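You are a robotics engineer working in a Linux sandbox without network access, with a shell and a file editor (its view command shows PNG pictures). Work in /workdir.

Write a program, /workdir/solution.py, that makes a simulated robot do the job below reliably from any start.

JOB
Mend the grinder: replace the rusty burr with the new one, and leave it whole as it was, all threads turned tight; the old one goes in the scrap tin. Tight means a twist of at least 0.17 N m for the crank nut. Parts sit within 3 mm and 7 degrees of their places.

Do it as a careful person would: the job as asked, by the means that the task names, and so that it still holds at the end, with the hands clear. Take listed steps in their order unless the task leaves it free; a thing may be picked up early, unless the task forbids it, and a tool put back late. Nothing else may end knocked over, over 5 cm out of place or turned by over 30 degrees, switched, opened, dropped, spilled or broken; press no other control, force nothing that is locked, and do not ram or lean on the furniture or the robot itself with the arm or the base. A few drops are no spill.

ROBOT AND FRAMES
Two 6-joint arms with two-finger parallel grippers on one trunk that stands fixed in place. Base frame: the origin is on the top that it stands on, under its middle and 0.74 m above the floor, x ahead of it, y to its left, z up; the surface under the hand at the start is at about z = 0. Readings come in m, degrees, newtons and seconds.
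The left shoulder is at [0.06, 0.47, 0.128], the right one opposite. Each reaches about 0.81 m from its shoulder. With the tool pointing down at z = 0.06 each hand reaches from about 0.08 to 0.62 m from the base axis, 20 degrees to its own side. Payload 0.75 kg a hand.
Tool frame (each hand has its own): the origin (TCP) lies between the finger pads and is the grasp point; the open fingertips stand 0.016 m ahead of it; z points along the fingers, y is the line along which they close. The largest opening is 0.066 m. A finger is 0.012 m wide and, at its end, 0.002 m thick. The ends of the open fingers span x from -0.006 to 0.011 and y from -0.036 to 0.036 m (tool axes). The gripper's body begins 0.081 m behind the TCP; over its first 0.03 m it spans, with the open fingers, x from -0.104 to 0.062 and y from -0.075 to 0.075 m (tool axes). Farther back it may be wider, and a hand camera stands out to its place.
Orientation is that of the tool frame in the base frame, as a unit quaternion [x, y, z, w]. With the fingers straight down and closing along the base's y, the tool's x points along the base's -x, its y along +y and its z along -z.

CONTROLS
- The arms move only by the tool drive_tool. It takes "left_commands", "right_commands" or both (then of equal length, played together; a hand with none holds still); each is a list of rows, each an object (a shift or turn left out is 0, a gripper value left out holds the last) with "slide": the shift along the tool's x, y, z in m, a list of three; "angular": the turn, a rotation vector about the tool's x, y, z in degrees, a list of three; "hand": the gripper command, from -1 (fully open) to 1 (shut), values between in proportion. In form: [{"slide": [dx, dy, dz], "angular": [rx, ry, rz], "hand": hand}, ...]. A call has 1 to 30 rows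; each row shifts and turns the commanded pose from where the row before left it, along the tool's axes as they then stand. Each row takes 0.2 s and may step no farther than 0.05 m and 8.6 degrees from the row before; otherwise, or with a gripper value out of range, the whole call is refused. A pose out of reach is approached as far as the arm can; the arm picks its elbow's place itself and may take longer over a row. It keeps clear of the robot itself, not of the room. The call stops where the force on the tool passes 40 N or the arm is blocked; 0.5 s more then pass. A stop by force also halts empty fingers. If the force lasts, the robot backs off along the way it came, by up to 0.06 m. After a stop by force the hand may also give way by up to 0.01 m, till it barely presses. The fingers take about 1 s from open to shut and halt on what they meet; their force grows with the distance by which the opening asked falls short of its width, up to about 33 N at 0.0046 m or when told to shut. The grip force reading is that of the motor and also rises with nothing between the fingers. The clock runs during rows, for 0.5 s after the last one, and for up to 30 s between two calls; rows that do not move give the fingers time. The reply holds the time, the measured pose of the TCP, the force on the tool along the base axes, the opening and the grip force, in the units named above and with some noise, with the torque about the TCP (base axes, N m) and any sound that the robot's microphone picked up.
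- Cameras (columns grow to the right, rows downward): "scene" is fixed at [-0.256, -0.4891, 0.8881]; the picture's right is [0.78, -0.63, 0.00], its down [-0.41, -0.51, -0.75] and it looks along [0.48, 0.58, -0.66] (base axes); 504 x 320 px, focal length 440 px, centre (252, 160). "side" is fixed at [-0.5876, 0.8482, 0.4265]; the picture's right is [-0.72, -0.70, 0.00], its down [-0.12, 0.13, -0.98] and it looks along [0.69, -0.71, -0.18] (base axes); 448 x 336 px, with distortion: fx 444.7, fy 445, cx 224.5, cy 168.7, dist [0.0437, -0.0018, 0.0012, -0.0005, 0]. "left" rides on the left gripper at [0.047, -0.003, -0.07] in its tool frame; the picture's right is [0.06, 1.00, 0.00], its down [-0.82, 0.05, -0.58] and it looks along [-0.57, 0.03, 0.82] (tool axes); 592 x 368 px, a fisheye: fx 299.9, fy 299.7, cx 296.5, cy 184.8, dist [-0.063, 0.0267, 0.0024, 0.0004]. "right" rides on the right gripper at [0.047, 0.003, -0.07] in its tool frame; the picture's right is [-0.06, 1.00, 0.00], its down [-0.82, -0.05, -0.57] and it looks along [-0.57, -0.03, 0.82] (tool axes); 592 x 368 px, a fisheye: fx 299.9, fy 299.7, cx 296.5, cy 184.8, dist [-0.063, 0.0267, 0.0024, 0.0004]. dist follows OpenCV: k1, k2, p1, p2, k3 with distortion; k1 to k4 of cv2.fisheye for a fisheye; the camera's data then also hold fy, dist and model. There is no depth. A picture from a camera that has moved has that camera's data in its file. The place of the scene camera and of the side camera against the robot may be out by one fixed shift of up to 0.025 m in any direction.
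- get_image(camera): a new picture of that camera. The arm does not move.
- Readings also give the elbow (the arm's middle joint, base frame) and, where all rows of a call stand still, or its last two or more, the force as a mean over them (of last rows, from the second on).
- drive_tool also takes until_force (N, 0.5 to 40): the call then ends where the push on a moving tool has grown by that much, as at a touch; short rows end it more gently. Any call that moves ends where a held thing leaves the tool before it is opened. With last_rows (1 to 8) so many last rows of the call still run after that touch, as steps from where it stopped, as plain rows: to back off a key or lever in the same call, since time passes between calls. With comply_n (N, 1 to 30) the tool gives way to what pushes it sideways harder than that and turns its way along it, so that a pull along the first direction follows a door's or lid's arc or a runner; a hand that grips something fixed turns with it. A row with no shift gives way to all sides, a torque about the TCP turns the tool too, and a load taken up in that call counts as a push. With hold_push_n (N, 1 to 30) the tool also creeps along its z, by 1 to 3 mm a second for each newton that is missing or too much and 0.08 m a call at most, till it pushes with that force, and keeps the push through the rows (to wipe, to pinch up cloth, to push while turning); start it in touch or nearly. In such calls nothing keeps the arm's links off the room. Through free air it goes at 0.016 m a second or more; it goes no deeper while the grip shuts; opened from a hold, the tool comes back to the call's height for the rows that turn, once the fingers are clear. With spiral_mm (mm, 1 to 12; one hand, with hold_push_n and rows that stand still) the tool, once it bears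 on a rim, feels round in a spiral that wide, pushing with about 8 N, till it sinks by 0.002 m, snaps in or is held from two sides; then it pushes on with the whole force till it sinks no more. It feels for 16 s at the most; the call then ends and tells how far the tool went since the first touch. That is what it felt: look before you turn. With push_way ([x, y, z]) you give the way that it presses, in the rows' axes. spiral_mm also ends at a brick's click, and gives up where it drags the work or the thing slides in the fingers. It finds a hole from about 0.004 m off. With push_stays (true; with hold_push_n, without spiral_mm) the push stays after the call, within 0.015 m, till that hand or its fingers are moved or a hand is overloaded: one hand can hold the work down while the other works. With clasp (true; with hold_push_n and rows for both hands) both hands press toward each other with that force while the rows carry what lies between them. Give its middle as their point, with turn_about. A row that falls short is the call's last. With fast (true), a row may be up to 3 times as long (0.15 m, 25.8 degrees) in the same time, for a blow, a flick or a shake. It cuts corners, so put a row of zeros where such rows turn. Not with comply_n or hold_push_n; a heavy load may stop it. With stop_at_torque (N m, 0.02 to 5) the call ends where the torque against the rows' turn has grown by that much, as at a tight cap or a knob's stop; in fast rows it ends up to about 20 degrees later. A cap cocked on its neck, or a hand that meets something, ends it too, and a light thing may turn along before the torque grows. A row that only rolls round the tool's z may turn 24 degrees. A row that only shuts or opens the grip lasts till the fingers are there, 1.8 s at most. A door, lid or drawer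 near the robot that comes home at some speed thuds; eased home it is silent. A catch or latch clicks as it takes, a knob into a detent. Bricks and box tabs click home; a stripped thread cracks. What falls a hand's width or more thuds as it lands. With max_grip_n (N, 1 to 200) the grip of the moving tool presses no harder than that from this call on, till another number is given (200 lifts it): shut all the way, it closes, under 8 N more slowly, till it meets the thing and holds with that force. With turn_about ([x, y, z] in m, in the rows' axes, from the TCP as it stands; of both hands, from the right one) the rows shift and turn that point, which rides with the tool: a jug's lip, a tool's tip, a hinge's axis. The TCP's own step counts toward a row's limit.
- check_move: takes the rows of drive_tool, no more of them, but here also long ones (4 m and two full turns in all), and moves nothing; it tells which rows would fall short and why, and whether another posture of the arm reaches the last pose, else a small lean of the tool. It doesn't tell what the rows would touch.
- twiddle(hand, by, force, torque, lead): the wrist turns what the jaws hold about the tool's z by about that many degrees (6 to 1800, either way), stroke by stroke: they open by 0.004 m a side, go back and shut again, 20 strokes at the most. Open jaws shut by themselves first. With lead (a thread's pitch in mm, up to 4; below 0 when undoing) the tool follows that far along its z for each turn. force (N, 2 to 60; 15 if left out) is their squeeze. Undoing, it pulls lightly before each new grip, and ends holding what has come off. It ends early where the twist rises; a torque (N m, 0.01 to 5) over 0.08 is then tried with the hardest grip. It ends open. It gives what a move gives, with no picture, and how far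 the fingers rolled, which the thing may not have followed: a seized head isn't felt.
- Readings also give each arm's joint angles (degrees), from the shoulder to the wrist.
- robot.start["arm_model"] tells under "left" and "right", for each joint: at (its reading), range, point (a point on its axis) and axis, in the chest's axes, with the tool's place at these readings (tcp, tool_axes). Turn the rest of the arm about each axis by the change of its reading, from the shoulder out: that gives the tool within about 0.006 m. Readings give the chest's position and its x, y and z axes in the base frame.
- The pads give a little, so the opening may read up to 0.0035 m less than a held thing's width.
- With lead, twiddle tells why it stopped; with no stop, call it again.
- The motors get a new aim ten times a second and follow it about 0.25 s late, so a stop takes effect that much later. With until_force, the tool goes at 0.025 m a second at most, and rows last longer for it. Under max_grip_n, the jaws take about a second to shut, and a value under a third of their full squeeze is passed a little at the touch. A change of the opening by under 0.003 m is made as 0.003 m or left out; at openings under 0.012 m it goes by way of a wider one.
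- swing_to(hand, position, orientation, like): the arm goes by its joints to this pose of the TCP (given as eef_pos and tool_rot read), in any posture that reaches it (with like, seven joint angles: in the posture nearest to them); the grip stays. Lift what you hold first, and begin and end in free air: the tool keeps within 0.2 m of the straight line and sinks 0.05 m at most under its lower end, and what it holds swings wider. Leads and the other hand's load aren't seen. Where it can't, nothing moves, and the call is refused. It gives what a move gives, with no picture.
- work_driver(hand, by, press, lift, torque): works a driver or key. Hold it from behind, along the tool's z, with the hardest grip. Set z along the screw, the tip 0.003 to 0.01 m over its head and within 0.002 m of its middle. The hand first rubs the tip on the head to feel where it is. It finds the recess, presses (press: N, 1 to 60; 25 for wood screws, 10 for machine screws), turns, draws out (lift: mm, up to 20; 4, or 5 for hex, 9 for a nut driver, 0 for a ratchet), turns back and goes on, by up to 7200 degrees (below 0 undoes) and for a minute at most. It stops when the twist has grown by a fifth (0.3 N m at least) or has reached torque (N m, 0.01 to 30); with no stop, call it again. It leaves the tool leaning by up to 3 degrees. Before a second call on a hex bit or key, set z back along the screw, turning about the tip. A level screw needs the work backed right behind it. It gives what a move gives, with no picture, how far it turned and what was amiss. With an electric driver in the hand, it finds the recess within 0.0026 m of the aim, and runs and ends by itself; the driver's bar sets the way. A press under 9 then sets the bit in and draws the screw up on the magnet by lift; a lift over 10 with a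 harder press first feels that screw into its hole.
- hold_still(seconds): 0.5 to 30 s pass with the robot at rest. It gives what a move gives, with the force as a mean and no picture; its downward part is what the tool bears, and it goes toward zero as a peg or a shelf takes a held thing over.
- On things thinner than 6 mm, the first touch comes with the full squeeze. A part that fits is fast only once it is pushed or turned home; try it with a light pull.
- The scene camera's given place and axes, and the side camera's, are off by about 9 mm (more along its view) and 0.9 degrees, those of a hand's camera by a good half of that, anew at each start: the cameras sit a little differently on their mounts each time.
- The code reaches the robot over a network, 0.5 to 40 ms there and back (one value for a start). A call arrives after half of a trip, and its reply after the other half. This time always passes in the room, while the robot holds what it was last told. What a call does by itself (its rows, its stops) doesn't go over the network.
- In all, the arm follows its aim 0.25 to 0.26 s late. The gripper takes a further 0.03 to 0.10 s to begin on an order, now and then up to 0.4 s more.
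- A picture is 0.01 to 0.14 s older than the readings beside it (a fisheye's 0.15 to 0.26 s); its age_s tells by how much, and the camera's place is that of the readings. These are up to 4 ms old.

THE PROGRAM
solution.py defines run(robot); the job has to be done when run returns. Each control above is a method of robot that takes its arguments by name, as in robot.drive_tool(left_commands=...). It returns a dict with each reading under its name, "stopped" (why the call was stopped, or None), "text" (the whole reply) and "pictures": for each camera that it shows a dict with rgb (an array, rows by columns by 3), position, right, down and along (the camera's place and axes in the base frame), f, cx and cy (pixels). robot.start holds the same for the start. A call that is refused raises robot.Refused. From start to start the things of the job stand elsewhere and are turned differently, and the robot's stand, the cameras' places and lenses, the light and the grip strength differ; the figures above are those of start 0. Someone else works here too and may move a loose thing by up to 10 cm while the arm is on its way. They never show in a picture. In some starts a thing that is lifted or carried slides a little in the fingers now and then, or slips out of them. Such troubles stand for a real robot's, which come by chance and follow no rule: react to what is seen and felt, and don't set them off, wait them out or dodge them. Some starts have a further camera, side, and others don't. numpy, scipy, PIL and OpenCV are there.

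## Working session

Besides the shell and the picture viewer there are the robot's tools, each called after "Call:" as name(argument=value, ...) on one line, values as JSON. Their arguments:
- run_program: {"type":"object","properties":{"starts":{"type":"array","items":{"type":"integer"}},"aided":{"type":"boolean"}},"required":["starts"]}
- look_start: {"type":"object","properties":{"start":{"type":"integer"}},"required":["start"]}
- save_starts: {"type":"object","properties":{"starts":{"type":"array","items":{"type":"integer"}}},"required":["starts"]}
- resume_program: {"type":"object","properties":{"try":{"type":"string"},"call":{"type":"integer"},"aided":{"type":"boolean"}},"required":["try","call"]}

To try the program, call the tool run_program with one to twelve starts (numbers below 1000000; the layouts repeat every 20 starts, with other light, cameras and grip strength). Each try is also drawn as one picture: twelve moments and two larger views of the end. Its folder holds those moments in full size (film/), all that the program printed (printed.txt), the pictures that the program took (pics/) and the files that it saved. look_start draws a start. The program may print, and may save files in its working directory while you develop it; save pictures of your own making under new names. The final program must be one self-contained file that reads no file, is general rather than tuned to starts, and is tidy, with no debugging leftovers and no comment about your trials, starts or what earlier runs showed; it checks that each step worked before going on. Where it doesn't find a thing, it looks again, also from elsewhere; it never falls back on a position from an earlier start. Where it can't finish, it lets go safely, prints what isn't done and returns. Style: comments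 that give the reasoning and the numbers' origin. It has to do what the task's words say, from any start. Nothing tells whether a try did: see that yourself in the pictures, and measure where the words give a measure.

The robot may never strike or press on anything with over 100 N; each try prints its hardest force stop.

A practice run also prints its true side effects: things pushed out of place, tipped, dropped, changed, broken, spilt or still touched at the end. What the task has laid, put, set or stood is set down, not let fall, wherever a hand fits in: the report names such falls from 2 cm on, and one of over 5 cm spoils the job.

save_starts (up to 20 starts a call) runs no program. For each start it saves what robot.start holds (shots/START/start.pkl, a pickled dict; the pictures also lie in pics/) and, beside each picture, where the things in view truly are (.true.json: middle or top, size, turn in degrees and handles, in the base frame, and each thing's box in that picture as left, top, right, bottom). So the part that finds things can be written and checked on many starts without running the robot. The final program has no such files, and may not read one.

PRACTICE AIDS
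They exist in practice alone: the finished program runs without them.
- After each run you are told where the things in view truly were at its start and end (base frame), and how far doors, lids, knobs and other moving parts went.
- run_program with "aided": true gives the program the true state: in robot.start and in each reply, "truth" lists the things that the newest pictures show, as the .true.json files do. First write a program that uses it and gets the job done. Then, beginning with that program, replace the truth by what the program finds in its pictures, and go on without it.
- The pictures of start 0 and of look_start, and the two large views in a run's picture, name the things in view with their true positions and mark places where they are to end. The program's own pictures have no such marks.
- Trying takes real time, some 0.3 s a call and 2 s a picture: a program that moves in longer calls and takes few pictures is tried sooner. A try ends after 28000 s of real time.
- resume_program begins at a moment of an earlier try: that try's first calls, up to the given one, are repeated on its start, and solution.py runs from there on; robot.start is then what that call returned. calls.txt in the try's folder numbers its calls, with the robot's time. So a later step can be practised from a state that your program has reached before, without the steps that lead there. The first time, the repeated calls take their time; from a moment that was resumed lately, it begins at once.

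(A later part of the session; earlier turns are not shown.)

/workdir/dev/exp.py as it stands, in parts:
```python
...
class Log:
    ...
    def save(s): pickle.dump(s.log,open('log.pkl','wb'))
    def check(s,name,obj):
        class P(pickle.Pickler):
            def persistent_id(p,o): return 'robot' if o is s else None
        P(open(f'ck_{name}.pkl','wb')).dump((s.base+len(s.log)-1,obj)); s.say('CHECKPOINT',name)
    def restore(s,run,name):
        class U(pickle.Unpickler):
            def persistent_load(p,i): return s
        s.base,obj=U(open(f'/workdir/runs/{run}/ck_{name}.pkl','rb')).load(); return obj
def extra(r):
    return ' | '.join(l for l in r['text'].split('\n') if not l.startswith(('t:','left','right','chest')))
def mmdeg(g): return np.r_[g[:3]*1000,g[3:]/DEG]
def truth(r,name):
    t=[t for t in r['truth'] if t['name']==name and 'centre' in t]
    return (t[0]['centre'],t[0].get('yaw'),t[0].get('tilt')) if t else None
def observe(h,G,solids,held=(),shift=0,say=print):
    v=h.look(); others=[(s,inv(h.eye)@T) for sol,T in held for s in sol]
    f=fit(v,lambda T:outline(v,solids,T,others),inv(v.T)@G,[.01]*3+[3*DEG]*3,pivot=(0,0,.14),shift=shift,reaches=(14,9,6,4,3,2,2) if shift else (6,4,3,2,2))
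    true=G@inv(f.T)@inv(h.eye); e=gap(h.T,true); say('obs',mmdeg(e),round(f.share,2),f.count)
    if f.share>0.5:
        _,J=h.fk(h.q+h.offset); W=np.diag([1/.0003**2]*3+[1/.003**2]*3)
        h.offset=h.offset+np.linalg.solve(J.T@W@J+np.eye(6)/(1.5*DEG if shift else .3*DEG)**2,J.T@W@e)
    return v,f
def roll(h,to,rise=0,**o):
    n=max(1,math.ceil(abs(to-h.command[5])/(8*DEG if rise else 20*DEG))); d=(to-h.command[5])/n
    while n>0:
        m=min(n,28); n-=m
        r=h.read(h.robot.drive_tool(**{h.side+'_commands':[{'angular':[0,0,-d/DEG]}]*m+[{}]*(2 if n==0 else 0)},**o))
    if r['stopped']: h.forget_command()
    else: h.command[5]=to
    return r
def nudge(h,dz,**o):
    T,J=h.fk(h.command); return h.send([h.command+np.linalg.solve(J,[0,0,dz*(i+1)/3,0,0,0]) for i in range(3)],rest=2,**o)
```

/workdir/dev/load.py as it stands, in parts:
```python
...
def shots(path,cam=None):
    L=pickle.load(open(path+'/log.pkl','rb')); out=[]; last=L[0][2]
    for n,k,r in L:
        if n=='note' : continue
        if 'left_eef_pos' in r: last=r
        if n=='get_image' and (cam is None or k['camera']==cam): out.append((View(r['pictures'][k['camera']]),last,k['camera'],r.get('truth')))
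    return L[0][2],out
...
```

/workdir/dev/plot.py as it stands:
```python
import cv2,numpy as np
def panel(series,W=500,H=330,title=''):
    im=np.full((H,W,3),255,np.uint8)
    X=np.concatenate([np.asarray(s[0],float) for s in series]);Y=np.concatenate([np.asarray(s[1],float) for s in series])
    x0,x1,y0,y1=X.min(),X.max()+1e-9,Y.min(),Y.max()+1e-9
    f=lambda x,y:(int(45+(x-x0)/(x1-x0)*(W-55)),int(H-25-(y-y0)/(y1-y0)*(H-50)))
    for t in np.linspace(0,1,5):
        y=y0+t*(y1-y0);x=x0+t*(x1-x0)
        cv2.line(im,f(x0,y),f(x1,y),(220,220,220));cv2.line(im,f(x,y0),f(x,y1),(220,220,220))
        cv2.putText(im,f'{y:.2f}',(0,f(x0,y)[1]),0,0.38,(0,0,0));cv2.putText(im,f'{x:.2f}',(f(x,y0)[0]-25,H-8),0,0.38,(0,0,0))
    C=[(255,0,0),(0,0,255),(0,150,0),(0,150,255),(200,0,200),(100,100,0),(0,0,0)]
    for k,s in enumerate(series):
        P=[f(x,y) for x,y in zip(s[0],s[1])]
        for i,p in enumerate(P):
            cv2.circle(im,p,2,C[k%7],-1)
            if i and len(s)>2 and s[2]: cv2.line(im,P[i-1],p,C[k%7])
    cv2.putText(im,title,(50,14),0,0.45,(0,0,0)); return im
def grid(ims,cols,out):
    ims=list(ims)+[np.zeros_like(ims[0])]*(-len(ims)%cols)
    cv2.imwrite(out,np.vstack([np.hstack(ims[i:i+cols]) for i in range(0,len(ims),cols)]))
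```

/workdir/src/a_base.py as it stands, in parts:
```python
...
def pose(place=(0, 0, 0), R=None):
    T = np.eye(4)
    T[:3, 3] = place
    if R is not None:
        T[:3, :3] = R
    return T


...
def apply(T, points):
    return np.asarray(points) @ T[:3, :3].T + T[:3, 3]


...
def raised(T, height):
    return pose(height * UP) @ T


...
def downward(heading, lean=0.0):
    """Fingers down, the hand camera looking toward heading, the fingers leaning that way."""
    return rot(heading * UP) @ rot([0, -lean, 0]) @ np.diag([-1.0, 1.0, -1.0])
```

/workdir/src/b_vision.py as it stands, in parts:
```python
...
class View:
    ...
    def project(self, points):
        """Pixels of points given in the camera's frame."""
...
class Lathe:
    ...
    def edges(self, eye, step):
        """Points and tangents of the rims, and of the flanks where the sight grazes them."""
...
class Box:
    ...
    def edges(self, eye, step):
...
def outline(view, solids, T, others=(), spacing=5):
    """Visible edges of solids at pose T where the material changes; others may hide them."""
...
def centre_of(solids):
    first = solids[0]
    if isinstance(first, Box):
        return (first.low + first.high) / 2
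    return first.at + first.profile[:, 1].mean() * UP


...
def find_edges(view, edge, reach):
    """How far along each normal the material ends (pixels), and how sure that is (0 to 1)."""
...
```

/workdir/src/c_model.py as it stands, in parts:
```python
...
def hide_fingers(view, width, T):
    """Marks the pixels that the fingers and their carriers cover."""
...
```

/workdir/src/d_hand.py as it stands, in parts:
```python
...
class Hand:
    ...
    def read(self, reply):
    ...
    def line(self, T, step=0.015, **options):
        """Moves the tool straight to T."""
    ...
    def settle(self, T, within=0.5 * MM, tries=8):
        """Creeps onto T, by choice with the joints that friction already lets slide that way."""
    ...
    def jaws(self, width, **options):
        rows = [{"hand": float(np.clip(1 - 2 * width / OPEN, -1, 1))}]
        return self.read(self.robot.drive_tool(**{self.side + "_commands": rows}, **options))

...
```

View /workdir/v/b.png

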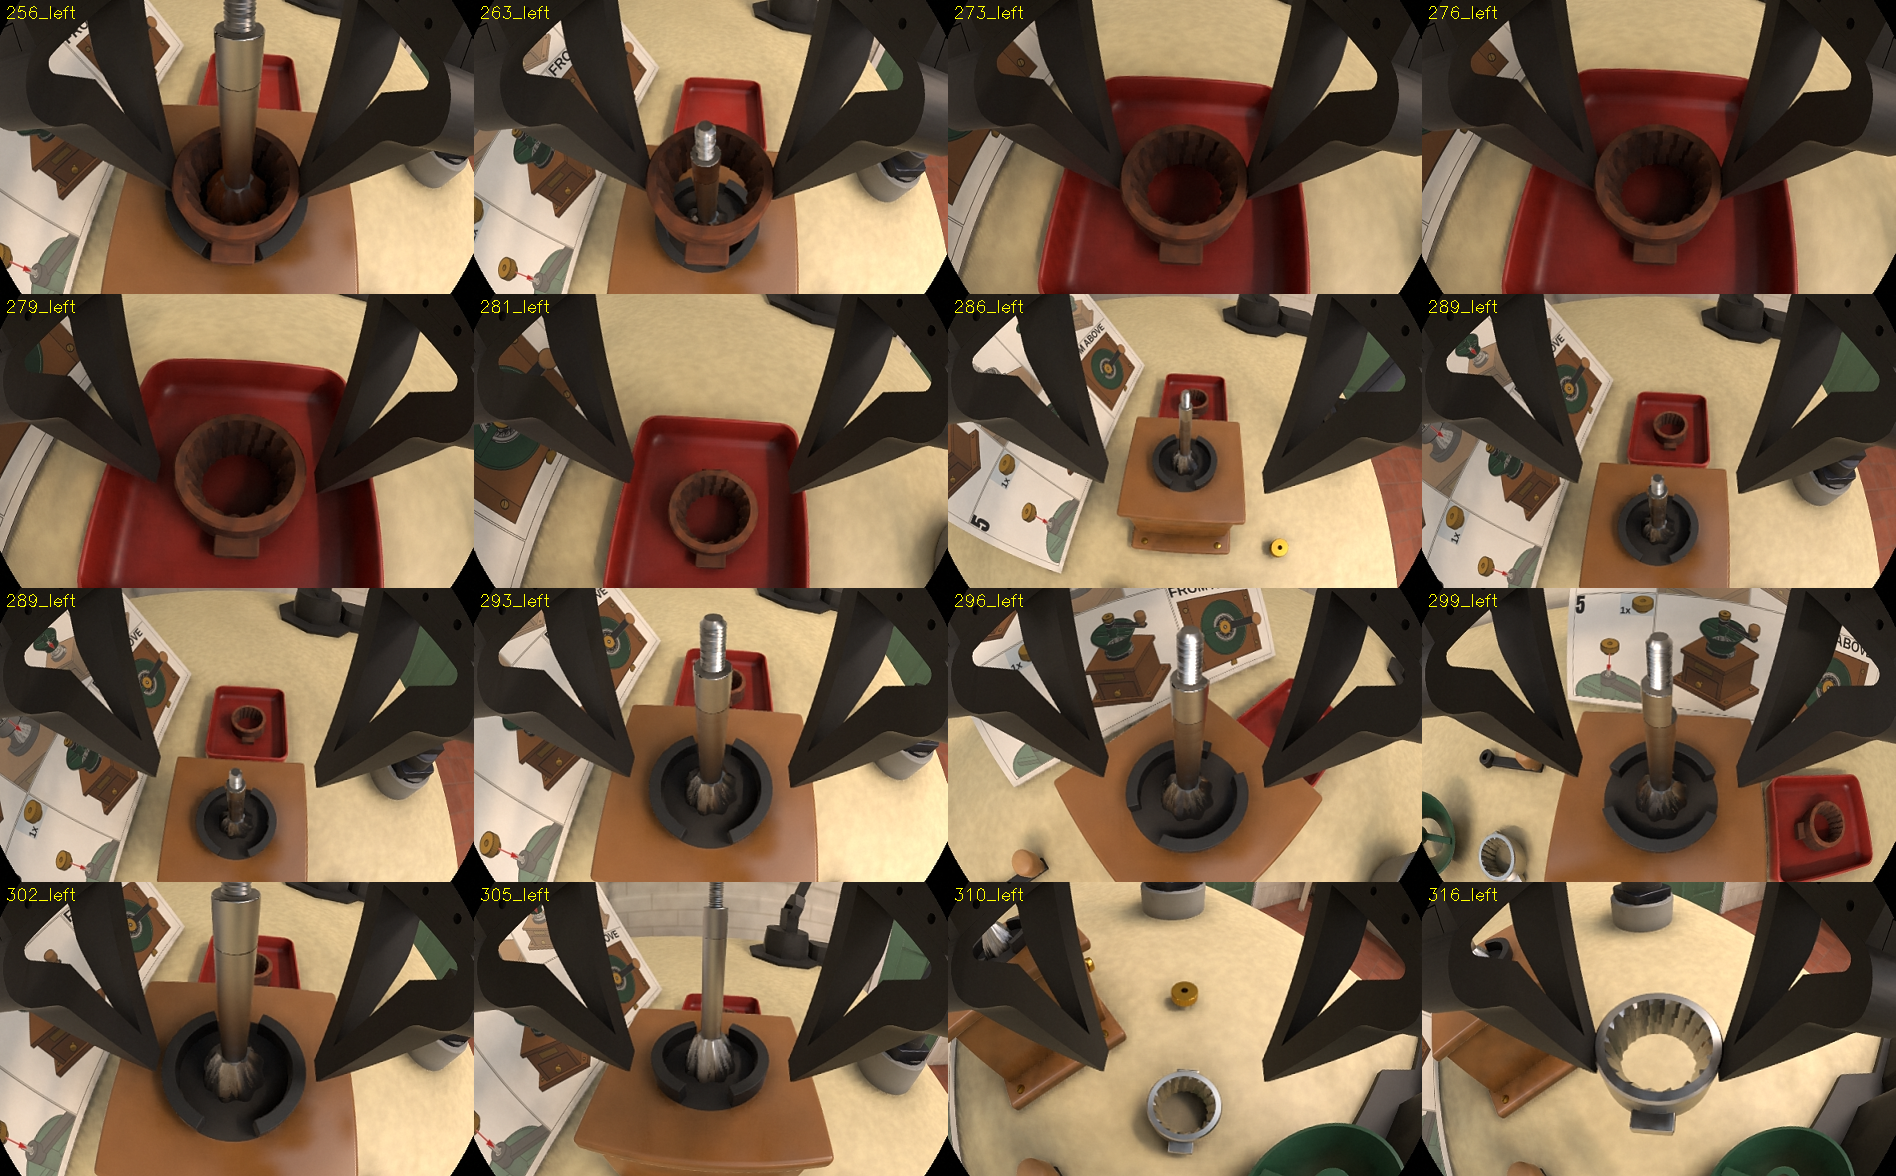

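View /workdir/v/a.png

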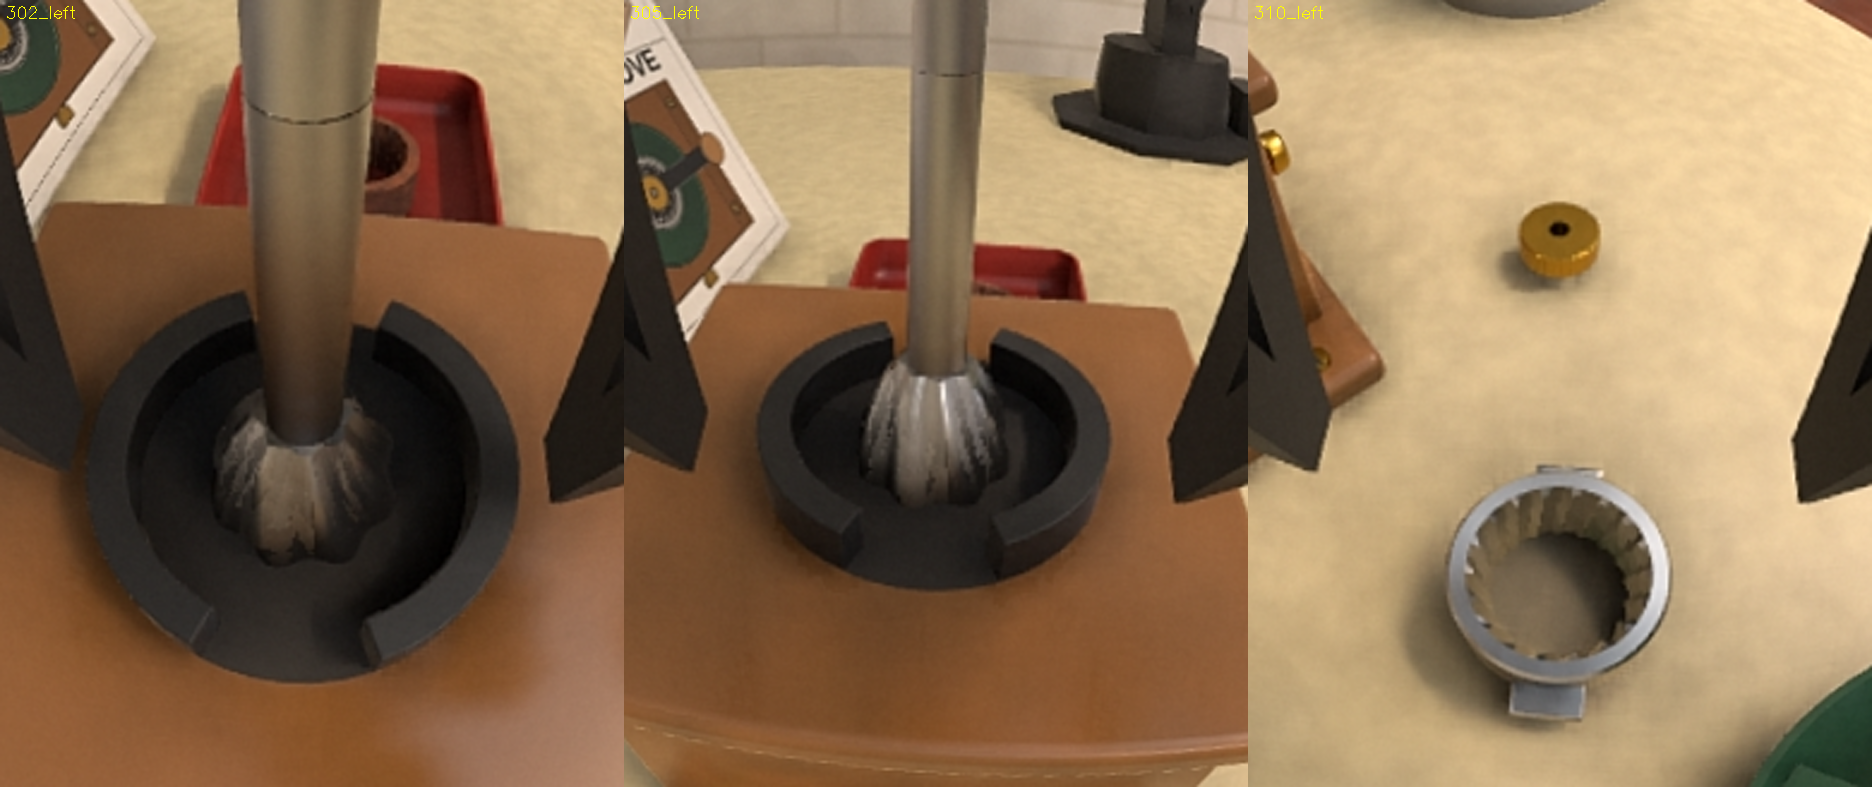

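```bash
cd /workdir; cat > solution.py <<'E'
import sys; sys.path.insert(0,'/workdir/dev')
from exp import *
def run(robot):
    R=Log(robot)
    try: main(R)
    finally: R.save()
def main(R):
    say=R.say
    h,G=R.restore('009_start0','nutoff'); g=G[:3,3]; side=h.side; H=-90*DEG
    def tr(*names):
        r=R.get_image(camera=side); say('truth',[(n,truth(r,n)) for n in names]); return truth(r,names[0])
    def st(n,T): say(n,mmdeg(gap(T,h.T))[:5],round(h.q[5]/DEG,1),h.width,h.force,h.reply[side+'_ft_torque'][2],extra(h.reply)[:150])
    def at(x,y,z,hd=H,lean=0): return pose([x,y,z],downward(hd,lean))
    S=BODY+HOPPER+CRANK
    held=inv(h.T)@pose(np.array([.244,.109,.23-.188]))
    T=at(g[0],g[1],.216); h.line(T,0.005)
    v,f=observe(h,G,S,held=[(NUT,held)],say=say)
    f=fit(v,lambda T:outline(v,NUT,T),inv(h.eye)@held,[.003]*3+[2*DEG,2*DEG,.01*DEG],pivot=(0,0,.19)); held=h.eye@f.T; say('held',apply(held,[0,0,.181])*1000,f.share,f.count)
    T=at(g[0],g[1],0); T[:3,3]+=g+[0,0,.181]-apply(T@held,[0,0,.181]); say(T[:3,3])
    h.settle(raised(T,.016),0.0004); st('hover',T)
    for z in (14,12,10,8,6,4,2):
        h.settle(raised(T,z*MM),0.0003,tries=1); st(f'z{z}',T)
    tr('crank nut')
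    R.check('nut_on',(h,G,T))
    for k in range(7):
        h.jaws(0.036); roll(h,160*DEG); h.jaws(0)
        r=roll(h,-160*DEG,rise=1,stop_at_torque=0.1) if k>=5 else roll(h,-160*DEG)
        st('stroke',T); tr('crank nut')
        if r['stopped']: break
        nudge(h,-0.0009)
    R.check('nut_down',(h,G,T))
    h.jaws(0.036); roll(h,60*DEG); h.jaws(0)
    for k in range(30):
        roll(h,h.command[5]-2*DEG); st('step',T)
        if k%10==9: tr('crank nut')
    for k in range(14):
        roll(h,h.command[5]+2*DEG); st('back',T)
    tr('crank nut')
E
```

```text
(no output)
```

Call:
resume_program(try="009_start0", call=63, aided=true)

```text
start 0: the program ran to its end; ended at 273 s after 113 calls; force stops 0; side effects: spice nut is still touched; picture: runs/015_start0/film.png
truly, at the start (base frame, m): new burr middle [0.186, 0.257, 0.011], turned 46.0 degrees; grinder hopper middle [0.245, 0.1, 0.138], turned -90.0 degrees; grinder crank middle [0.245, 0.058, 0.189], turned -90.0 degrees; crank nut middle [0.245, 0.1, 0.188], turned -90.0 degrees; rusty burr middle [0.245, 0.1, 0.108], turned -90.0 degrees; scrap tin top [0.239, -0.068, 0.004], turned 89.0 degrees; grinder drawer middle [0.227, 0.1, 0.028], slid to 0.0 (shut 0.0, open 0.065); leaflet middle [0.469, 0.013, 0.133], turned -97.0 degrees
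truly, at the end (base frame, m): new burr middle [0.186, 0.257, 0.011], turned 46.0 degrees; grinder hopper middle [0.245, 0.1, 0.138], turned -90.0 degrees; grinder crank middle [0.244, 0.058, 0.189], turned -91.0 degrees; crank nut middle [0.245, 0.1, 0.188], turned 140.0 degrees; rusty burr middle [0.245, 0.1, 0.108], turned -90.0 degrees; scrap tin top [0.239, -0.068, 0.004], turned 89.0 degrees; grinder drawer middle [0.227, 0.1, 0.028], slid to 0.0 (shut 0.0, open 0.065); scrap tin middle [0.239, -0.068, 0.013], turned 89.0 degrees; leaflet middle [0.469, 0.013, 0.133], turned -97.0 degrees
truly, parts that move: grinder drawer slides from 0 (shut) to 65 (open) mm: 0 at the start, 0 to 0 on the way, 0 at the end
```

```bash
cd /workdir; cat runs/015*/out.txt | cut -c1-250
```

```text
[66] obs [-0.08  0.05  0.29  0.12  0.11 -0.09] 0.91 229
[66] held [ 2.88  0.09 19.33] 0.8055555555555556 29
[66] [0.24 0.1  0.2 ]
[74] hover [-0.08  0.01 16.37 -0.29 -0.19] -27.6 0.0236 [ 0.2 -0.5  2. ] 0.08 
[75] z14 [-0.7   0.89 13.75  0.23  0.06] -27.6 0.0236 [ 0.6 -0.7  3.3] 0.07 
[76] z12 [-0.39  0.63 12.26  0.36  0.13] -27.6 0.0236 [-1.7  1.4  1.3] 0.09 
[77] z10 [ 0.19 -0.45 11.07  0.25  0.06] -27.6 0.0236 [-0.8 -1.1  3. ] 0.07 
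[78] z8 [ 0.36 -0.61  7.26  0.17  0.  ] -27.6 0.0236 [ 2.3 -6.1  2.2] 0.02 
[79] z6 [-0.02 -0.31  5.07  0.27  0.07] -27.6 0.0236 [ 2.  -6.6  2.3] 0.04 
[80] z4 [ 0.03 -0.26  5.05  0.02  0.09] -27.7 0.0234 [ 3.  -8.4  4.5] 0.06 
[81] z2 [ 0.01 -0.22  5.   -0.22 -0.04] -27.7 0.0234 [ 2.8 -7.6  5.6] 0.04 
[82] truth [('crank nut', ([0.245, 0.1, 0.194], 160.0, 0))]
[82] CHECKPOINT nut_on
[86] stroke [ 1.15  1.55  1.32 -0.14 -0.21] -158.9 0.0236 [ 0.7 -2.   0. ] 0.1 
[87] truth [('crank nut', ([0.245, 0.1, 0.194], -157.0, 0))]
[92] stroke [ 0.28  2.64  0.47 -0.01  0.18] -159.4 0.023 [ 1.2 -2.4 -0.3] 0.11 
[93] truth [('crank nut', ([0.245, 0.1, 0.193], -116.0, 0))]
[98] stroke [ 0.87  2.05  0.24 -0.15 -0.17] -159.0 0.0238 [-1.4  1.8  0.5] 0.13 
[99] truth [('crank nut', ([0.245, 0.1, 0.192], -75.0, 0))]
[104] stroke [ 0.01  2.64 -0.35 -0.02  0.15] -158.9 0.0236 [ 1.5 -4.   2.9] 0.09 
[105] truth [('crank nut', ([0.245, 0.1, 0.191], -33.0, 0))]
[110] stroke [ 0.7   2.18 -1.23 -0.03 -0.11] -159.3 0.0232 [ 1.3 -3.4  0.9] 0.1 
[111] truth [('crank nut', ([0.245, 0.1, 0.19], 7.0, 0))]
[117] stroke [ 0.37  2.59 -1.72  0.11 -0.07] -159.2 0.0238 [-0.9  1.8  0. ] 0.1 
[118] truth [('crank nut', ([0.245, 0.1, 0.189], 48.0, 0))]
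[124] stroke [ 0.69  2.82 -2.42  0.04 -0.07] -110.1 0.0232 [-0.6  2.2 -0.4] -0.36 stopped in row 7 (left hand): the torque grew by the amount asked; the commanded pose is now the measured one
[125] truth [('crank nut', ([0.245, 0.1, 0.188], 143.0, 0))]
[125] CHECKPOINT nut_down
[129] step [ 0.67  2.6  -2.34 -0.03  0.  ] 59.6 0.0238 [-1.4  1.1  0. ] 0.39 
[130] step [ 0.46  2.61 -2.38  0.02  0.04] 57.5 0.0238 [-1.   1.8 -0.4] 0.38 
[131] step [ 0.7   2.57 -2.36 -0.08 -0.01] 55.8 0.0238 [ 0.7 -2.2  3. ] 0.35 
[132] step [ 0.46  2.58 -2.36  0.01  0.09] 53.3 0.0238 [-1.3  2.5 -0.5] 0.37 
[133] step [ 0.66  2.47 -2.37 -0.08  0.07] 51.5 0.0238 [ 1.2 -2.9  3.8] 0.29 
[134] step [ 0.56  2.59 -2.36 -0.01  0.07] 49.5 0.0238 [-1.5  2.6 -0.2] 0.27 
[135] step [ 0.66  2.49 -2.39 -0.06  0.08] 47.4 0.0238 [ 1.1 -3.4  4.8] 0.26 
[136] step [ 0.46  2.51 -2.4  -0.08  0.11] 45.2 0.0236 [-1.7  1.7 -0.5] 0.23 
[137] step [ 0.55  2.43 -2.4  -0.11  0.09] 43.2 0.0234 [ 1.1 -4.1  3.8] 0.2 
[138] step [ 0.42  2.49 -2.41 -0.07  0.19] 41.3 0.0234 [-1.2  2.  -0.5] 0.24 
[139] truth [('crank nut', ([0.245, 0.1, 0.188], 140.0, 0))]
[140] step [ 0.64  2.41 -2.38 -0.13  0.08] 39.2 0.0232 [ 1.2 -4.3  4.6] 0.26 
[141] step [ 0.36  2.5  -2.41 -0.07  0.19] 37.3 0.0232 [-1.2  2.2  0.5] 0.31 
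[142] step [ 0.24  2.53 -2.37 -0.09  0.19] 35.6 0.0232 [ 0.8 -3.3  3.6] 0.4 
[143] step [ 0.14  2.62 -2.38 -0.07  0.18] 33.8 0.0232 [ 0.9 -4.2  3.5] 0.41 
[144] step [-0.15  2.71 -2.35 -0.01  0.21] 31.6 0.0232 [ 1.1 -3.2  0.8] 0.4 
[145] step [-0.24  2.78 -2.34 -0.    0.25] 30.0 0.0232 [-0.9 -3.7  0.7] 0.41 
[146] step [-0.34  2.8  -2.37  0.02  0.29] 27.8 0.0232 [-2.1 -0.7  1.9] 0.49 
[147] step [-0.49  2.87 -2.35  0.03  0.21] 25.7 0.0232 [-2.   1.9  0.7] 0.44 
[148] step [-0.77  3.07 -2.34  0.11  0.23] 23.8 0.0232 [-3.3  2.2  0.6] 0.47 
[149] step [-1.01  3.4  -2.38  0.24  0.32] 21.5 0.0234 [-3.5  3.7 -0.9] 0.42 
[150] truth [('crank nut', ([0.245, 0.1, 0.188], 133.0, 0))]
[151] step [-1.2   3.61 -2.37  0.32  0.33] 19.7 0.0236 [-2.9  2.7  0.4] 0.47 
[152] step [-1.39  3.9  -2.44  0.41  0.34] 17.7 0.0236 [-3.   4.3  0.6] 0.4 
[153] step [-1.61  4.23 -2.51  0.47  0.35] 15.5 0.0236 [-2.   0.9  4.2] 0.44 
[154] step [-1.69  4.6  -2.42  0.51  0.37] 13.6 0.0236 [-0.9 -2.7  5.1] 0.29 
[155] step [-1.93  5.06 -2.47  0.64  0.28] 11.4 0.0234 [-4.   3.7  1.6] 0.26 
[156] step [-2.03  5.44 -2.36  0.72  0.3 ] 9.5 0.0232 [-3.6  4.8  1.8] 0.25 
[157] step [-2.09  5.82 -2.33  0.81  0.27] 7.4 0.023 [-4.8  6.3  1.1] 0.3 
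[158] step [-2.11  6.14 -2.14  0.88  0.26] 5.6 0.023 [-3.7  5.9  0.6] 0.36 
[159] step [-2.2   6.54 -2.25  0.98  0.38] 3.6 0.0229 [-4.7  7.6  0.9] 0.36 
[160] step [-2.19  6.72 -2.43  1.02  0.41] 1.7 0.0229 [-2.3  2.4  6.8] 0.38 
[161] truth [('crank nut', ([0.245, 0.1, 0.188], 131.0, 0))]
[162] back [-2.28  6.71 -2.43  1.03  0.41] 1.8 0.0229 [-3.7  5.3  3.1] -0.2 
[163] back [-2.17  6.51 -2.45  0.96  0.39] 4.0 0.0229 [-3.2  5.6  2. ] -0.33 
[164] back [-2.3   6.4  -2.53  1.    0.26] 5.8 0.0229 [-2.3  4.6  2.5] -0.38 
[165] back [-2.67  6.6  -2.52  1.09  0.28] 8.2 0.0227 [-3.2  7.4  3. ] -0.29 
[166] back [-3.07  6.63 -2.52  1.16  0.38] 9.8 0.0227 [-5.4 12.7  0.5] -0.34 
[167] back [-3.48  6.75 -2.44  1.25  0.43] 12.0 0.0225 [-3.4  7.2  1.9] -0.24 
[168] back [-3.84  7.05 -2.33  1.33  0.24] 14.1 0.0223 [-2.   5.7  3.8] -0.3 
[169] back [-4.41  7.21 -2.31  1.39  0.3 ] 16.2 0.022 [-3.7  7.9  4. ] -0.28 
[170] back [-4.5   7.14 -2.32  1.4   0.27] 17.8 0.022 [-3.7  7.3  4.5] -0.3 
[171] back [-4.87  7.21 -2.33  1.45  0.28] 19.8 0.0218 [-3.1  6.4  4.9] -0.34 
[172] back [-5.25  7.17 -2.33  1.47  0.34] 21.6 0.0218 [-5.2  9.4  1.2] -0.34 
[173] back [-5.53  7.   -2.25  1.47  0.36] 23.5 0.0218 [-4.5  9.   3.5] -0.37 
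[174] back [-5.74  6.88 -2.23  1.47  0.2 ] 26.2 0.0218 [-5.2 12.  -0.3] -0.33 
[175] back [-5.76  6.59 -2.31  1.43  0.27] 28.0 0.0218 [-4.5  7.6  3.6] -0.34 
[176] truth [('crank nut', ([0.245, 0.1, 0.188], 140.0, 0))]
```

```bash
cd /workdir
cat > dev/dims.py <<'E'
"""refine dimensions: alternate pose fits and a linear step on the parameters (poses eliminated)"""
from load import *
def refine(make,p,cases,free,rounds=4,say=True):
    # cases: [view, T(cam), others, pivot, spread, name of solids set]
    p=dict(p)
    for it in range(rounds):
        A=np.eye(len(free))/1.5**2; b=np.zeros(len(free)); sh=[]
        for c in cases:
            v,T,others,pivot,spread,key=c
            S=make(p)[key]
            f=fit(v,lambda T:outline(v,S,T,others,3),T,spread,pivot=pivot,reaches=(5,3,3,2)); sh.append(round(f.share,2))
            if f.count<12: continue
            T=f.T; e=outline(v,S,T,others,3); off,sure=find_edges(v,e,3); w=sure/(1+(off/0.7)**2)
            loc=apply(inv(T),e.points); eye=inv(T)[:3,3]
            step=3*np.linalg.norm(eye-centre_of(S))/v.focal[0]
            base=np.vstack([s.edges(eye,step)[0] for s in S]); from scipy.spatial import cKDTree
            idx=cKDTree(base).query(loc)[1]; D=[]
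            for k in free:
                q=dict(p); q[k]+=1e-4; new=np.vstack([s.edges(eye,step)[0] for s in make(q)[key]])
                D.append(((v.project(apply(T,new[idx]))-e.pixels)*e.normals).sum(1)/1e-4 if len(new)==len(base) else 0*off)
            D=np.array(D).T
            slope=np.stack([((v.project(e.points+1e-5*a)-e.pixels)*e.normals).sum(1)/1e-5 for a in T[:3,:3].T],1); J=np.c_[slope,np.cross(loc-pivot,slope)]
            pr=np.diag(1/np.square(spread)); back=gap(np.eye(4),inv(T@pose(pivot))@c[1]@pose(pivot))
            N=np.linalg.inv(J.T@(J*w[:,None])+pr); C=D.T@(J*w[:,None])
            A+=D.T@(D*w[:,None])-C@N@C.T; b+=D.T@(w*off)-C@N@(J.T@(w*off)+pr@back)
        d=np.linalg.solve(A,b); s=np.sqrt(np.diag(np.linalg.inv(A)))
        for k,x in zip(free,d): p[k]+=x
    if say: print({k:(round(p[k],2),round(x,2)) for k,x in zip(free,s)},sh)
    return p
E
cat > /tmp/a.py <<'E'
import sys; sys.path.insert(0,'/workdir/dev')
from exp import *
from dims import refine
class Fake: pass
R=Fake(); 
class U(pickle.Unpickler):
    def persistent_load(p,i): return None
_,(h,G)=U(open('runs/014_start0/ck_empty.pkl','rb')).load()
def views(run):
    out=[]
    for v,r,cam,tr in shots('runs/'+run,'left')[1]:
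        h.read(r); v.T=h.T@h.eye; hide_fingers(v,h.width,inv(h.eye)); out.append((v,h.width,{t['name']:t for t in tr or []}))
    return out
V={r:views(r) for r in ('010_start0','012_start0','014_start0')}
pickle.dump((V,h.eye,G),open('/tmp/V.pkl','wb'))
for r in V: print(r,[(i,round(v.T[2,3],2),w) for i,(v,w,t) in enumerate(V[r])])
print(h.offset/DEG)
E
python3 /tmp/a.py
```

```text
010_start0 [(0, np.float64(0.11), 0.0234), (1, np.float64(0.09), 0.0234), (2, np.float64(0.09), 0.0454), (3, np.float64(0.14), 0.0454), (4, np.float64(0.31), 0.0454), (5, np.float64(0.29), 0.0454), (6, np.float64(0.26), 0.0454), (7, np.float64(0.26), 0.0211), (8, np.float64(0.26), 0.0211), (9, np.float64(0.27), 0.0211), (10, np.float64(0.27), 0.0211), (11, np.float64(0.28), 0.0211), (12, np.float64(0.29), 0.0211), (13, np.float64(0.1), 0.0211), (14, np.float64(0.09), 0.0211), (15, np.float64(0.09), 0.0439), (16, np.float64(0.14), 0.0452), (17, np.float64(0.31), 0.0452), (18, np.float64(0.29), 0.0452), (19, np.float64(0.27), 0.0452), (20, np.float64(0.25), 0.0452), (21, np.float64(0.23), 0.0452), (22, np.float64(0.23), 0.0216), (23, np.float64(0.23), 0.0216), (24, np.float64(0.24), 0.0216), (25, np.float64(0.25), 0.0216), (26, np.float64(0.26), 0.0216), (27, np.float64(0.28), 0.0216), (28, np.float64(0.3), 0.0216), (29, np.float64(0.33), 0.0216), (30, np.float64(0.33), 0.0216), (31, np.float64(0.33), 0.0216), (32, np.float64(0.14), 0.0214), (33, np.float64(0.12), 0.0212), (34, np.float64(0.12), 0.0655), (35, np.float64(0.17), 0.0655), (36, np.float64(0.31), 0.0655), (37, np.float64(0.29), 0.0655), (38, np.float64(0.24), 0.0655), (39, np.float64(0.22), 0.0655), (40, np.float64(0.22), 0.0655), (41, np.float64(0.21), 0.0655), (42, np.float64(0.19), 0.0655)]
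012_start0 [(0, np.float64(0.2), 0.0655), (1, np.float64(0.19), 0.0637), (2, np.float64(0.19), 0.0637), (3, np.float64(0.2), 0.0637), (4, np.float64(0.22), 0.0097), (5, np.float64(0.22), 0.0099), (6, np.float64(0.22), 0.0097), (7, np.float64(0.22), 0.0097), (8, np.float64(0.22), 0.0103), (9, np.float64(0.22), 0.0103), (10, np.float64(0.22), 0.0659), (11, np.float64(0.27), 0.0659), (12, np.float64(0.31), 0.0659), (13, np.float64(0.29), 0.0659), (14, np.float64(0.22), 0.0659), (15, np.float64(0.22), 0.0659), (16, np.float64(0.22), 0.0659), (17, np.float64(0.2), 0.0659), (18, np.float64(0.19), 0.0659), (19, np.float64(0.27), 0.0659), (20, np.float64(0.19), 0.0659), (21, np.float64(0.15), 0.0659), (22, np.float64(0.15), 0.0659), (23, np.float64(0.12), 0.0659), (24, np.float64(0.1), 0.0659), (25, np.float64(0.1), 0.049), (26, np.float64(0.17), 0.0), (27, np.float64(0.31), 0.0), (28, np.float64(0.28), 0.0), (29, np.float64(0.28), 0.0), (30, np.float64(0.28), 0.0), (31, np.float64(0.28), 0.0), (32, np.float64(0.27), 0.0), (33, np.float64(0.28), 0.0655), (34, np.float64(0.23), 0.0655), (35, np.float64(0.31), 0.0655)]
014_start0 [(0, np.float64(0.2), 0.0661), (1, np.float64(0.2), 0.0493), (2, np.float64(0.21), 0.0493), (3, np.float64(0.21), 0.0493), (4, np.float64(0.22), 0.0493), (5, np.float64(0.25), 0.0493), (6, np.float64(0.28), 0.0493), (7, np.float64(0.31), 0.0493), (8, np.float64(0.11), 0.0493), (9, np.float64(0.11), 0.0493), (10, np.float64(0.1), 0.0661), (11, np.float64(0.15), 0.0661), (12, np.float64(0.31), 0.0661), (13, np.float64(0.29), 0.0661), (14, np.float64(0.22), 0.0661), (15, np.float64(0.22), 0.0661), (16, np.float64(0.22), 0.0661), (17, np.float64(0.2), 0.0661), (18, np.float64(0.19), 0.0661), (19, np.float64(0.17), 0.0661), (20, np.float64(0.2), 0.0493), (21,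 np.float64(0.2), 0.0493), (22, np.float64(0.15), 0.0661), (23, np.float64(0.2), 0.0493), (24, np.float64(0.2), 0.0493), (25, np.float64(0.15), 0.0661), (26, np.float64(0.2), 0.0488), (27, np.float64(0.2), 0.0488), (28, np.float64(0.15), 0.0655), (29, np.float64(0.2), 0.0475), (30, np.float64(0.2), 0.0475), (31, np.float64(0.15), 0.0661), (32, np.float64(0.19), 0.0493), (33, np.float64(0.19), 0.0493), (34, np.float64(0.14), 0.0661), (35, np.float64(0.2), 0.0493), (36, np.float64(0.2), 0.0493), (37, np.float64(0.15), 0.0661), (38, np.float64(0.2), 0.0493), (39, np.float64(0.2), 0.0491)]
[ 0.45  0.49 -0.38 -2.19  0.5   1.29]
```

```bash
cd /workdir; ls; ls src dev runs; wc -l src/* dev/*
```

```text
dev
mont.py
pics
runs
shots
solution.py
src
start0
v
dev:
__pycache__
ba.py
cal.py
dims.py
exp.py
fing.py
fing2.py
geo.py
kin.py
load.py
motion.py
p.pkl
plot.py
stats.py
t1.py
vis.py

runs:
002_start0
003_start0
004_start0
004_start4
005_start0
005_start4
006_start0
006_start4
007_start0
008_start0
009_start0
010_start0
011_start0
012_start0
013_start0
014_start0
015_start0

src:
a_base.py
b_vision.py
c_model.py
d_hand.py
     88 src/a_base.py
    286 src/b_vision.py
     59 src/c_model.py
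    175 src/d_hand.py
      0 dev/__pycache__
     53 dev/ba.py
     15 dev/cal.py
     29 dev/dims.py
     43 dev/exp.py
     53 dev/fing.py
     19 dev/fing2.py
     41 dev/geo.py
     40 dev/kin.py
     26 dev/load.py
    110 dev/motion.py
     28 dev/p.pkl
     20 dev/plot.py
     12 dev/stats.py
     21 dev/t1.py
    139 dev/vis.py
   1257 total
```

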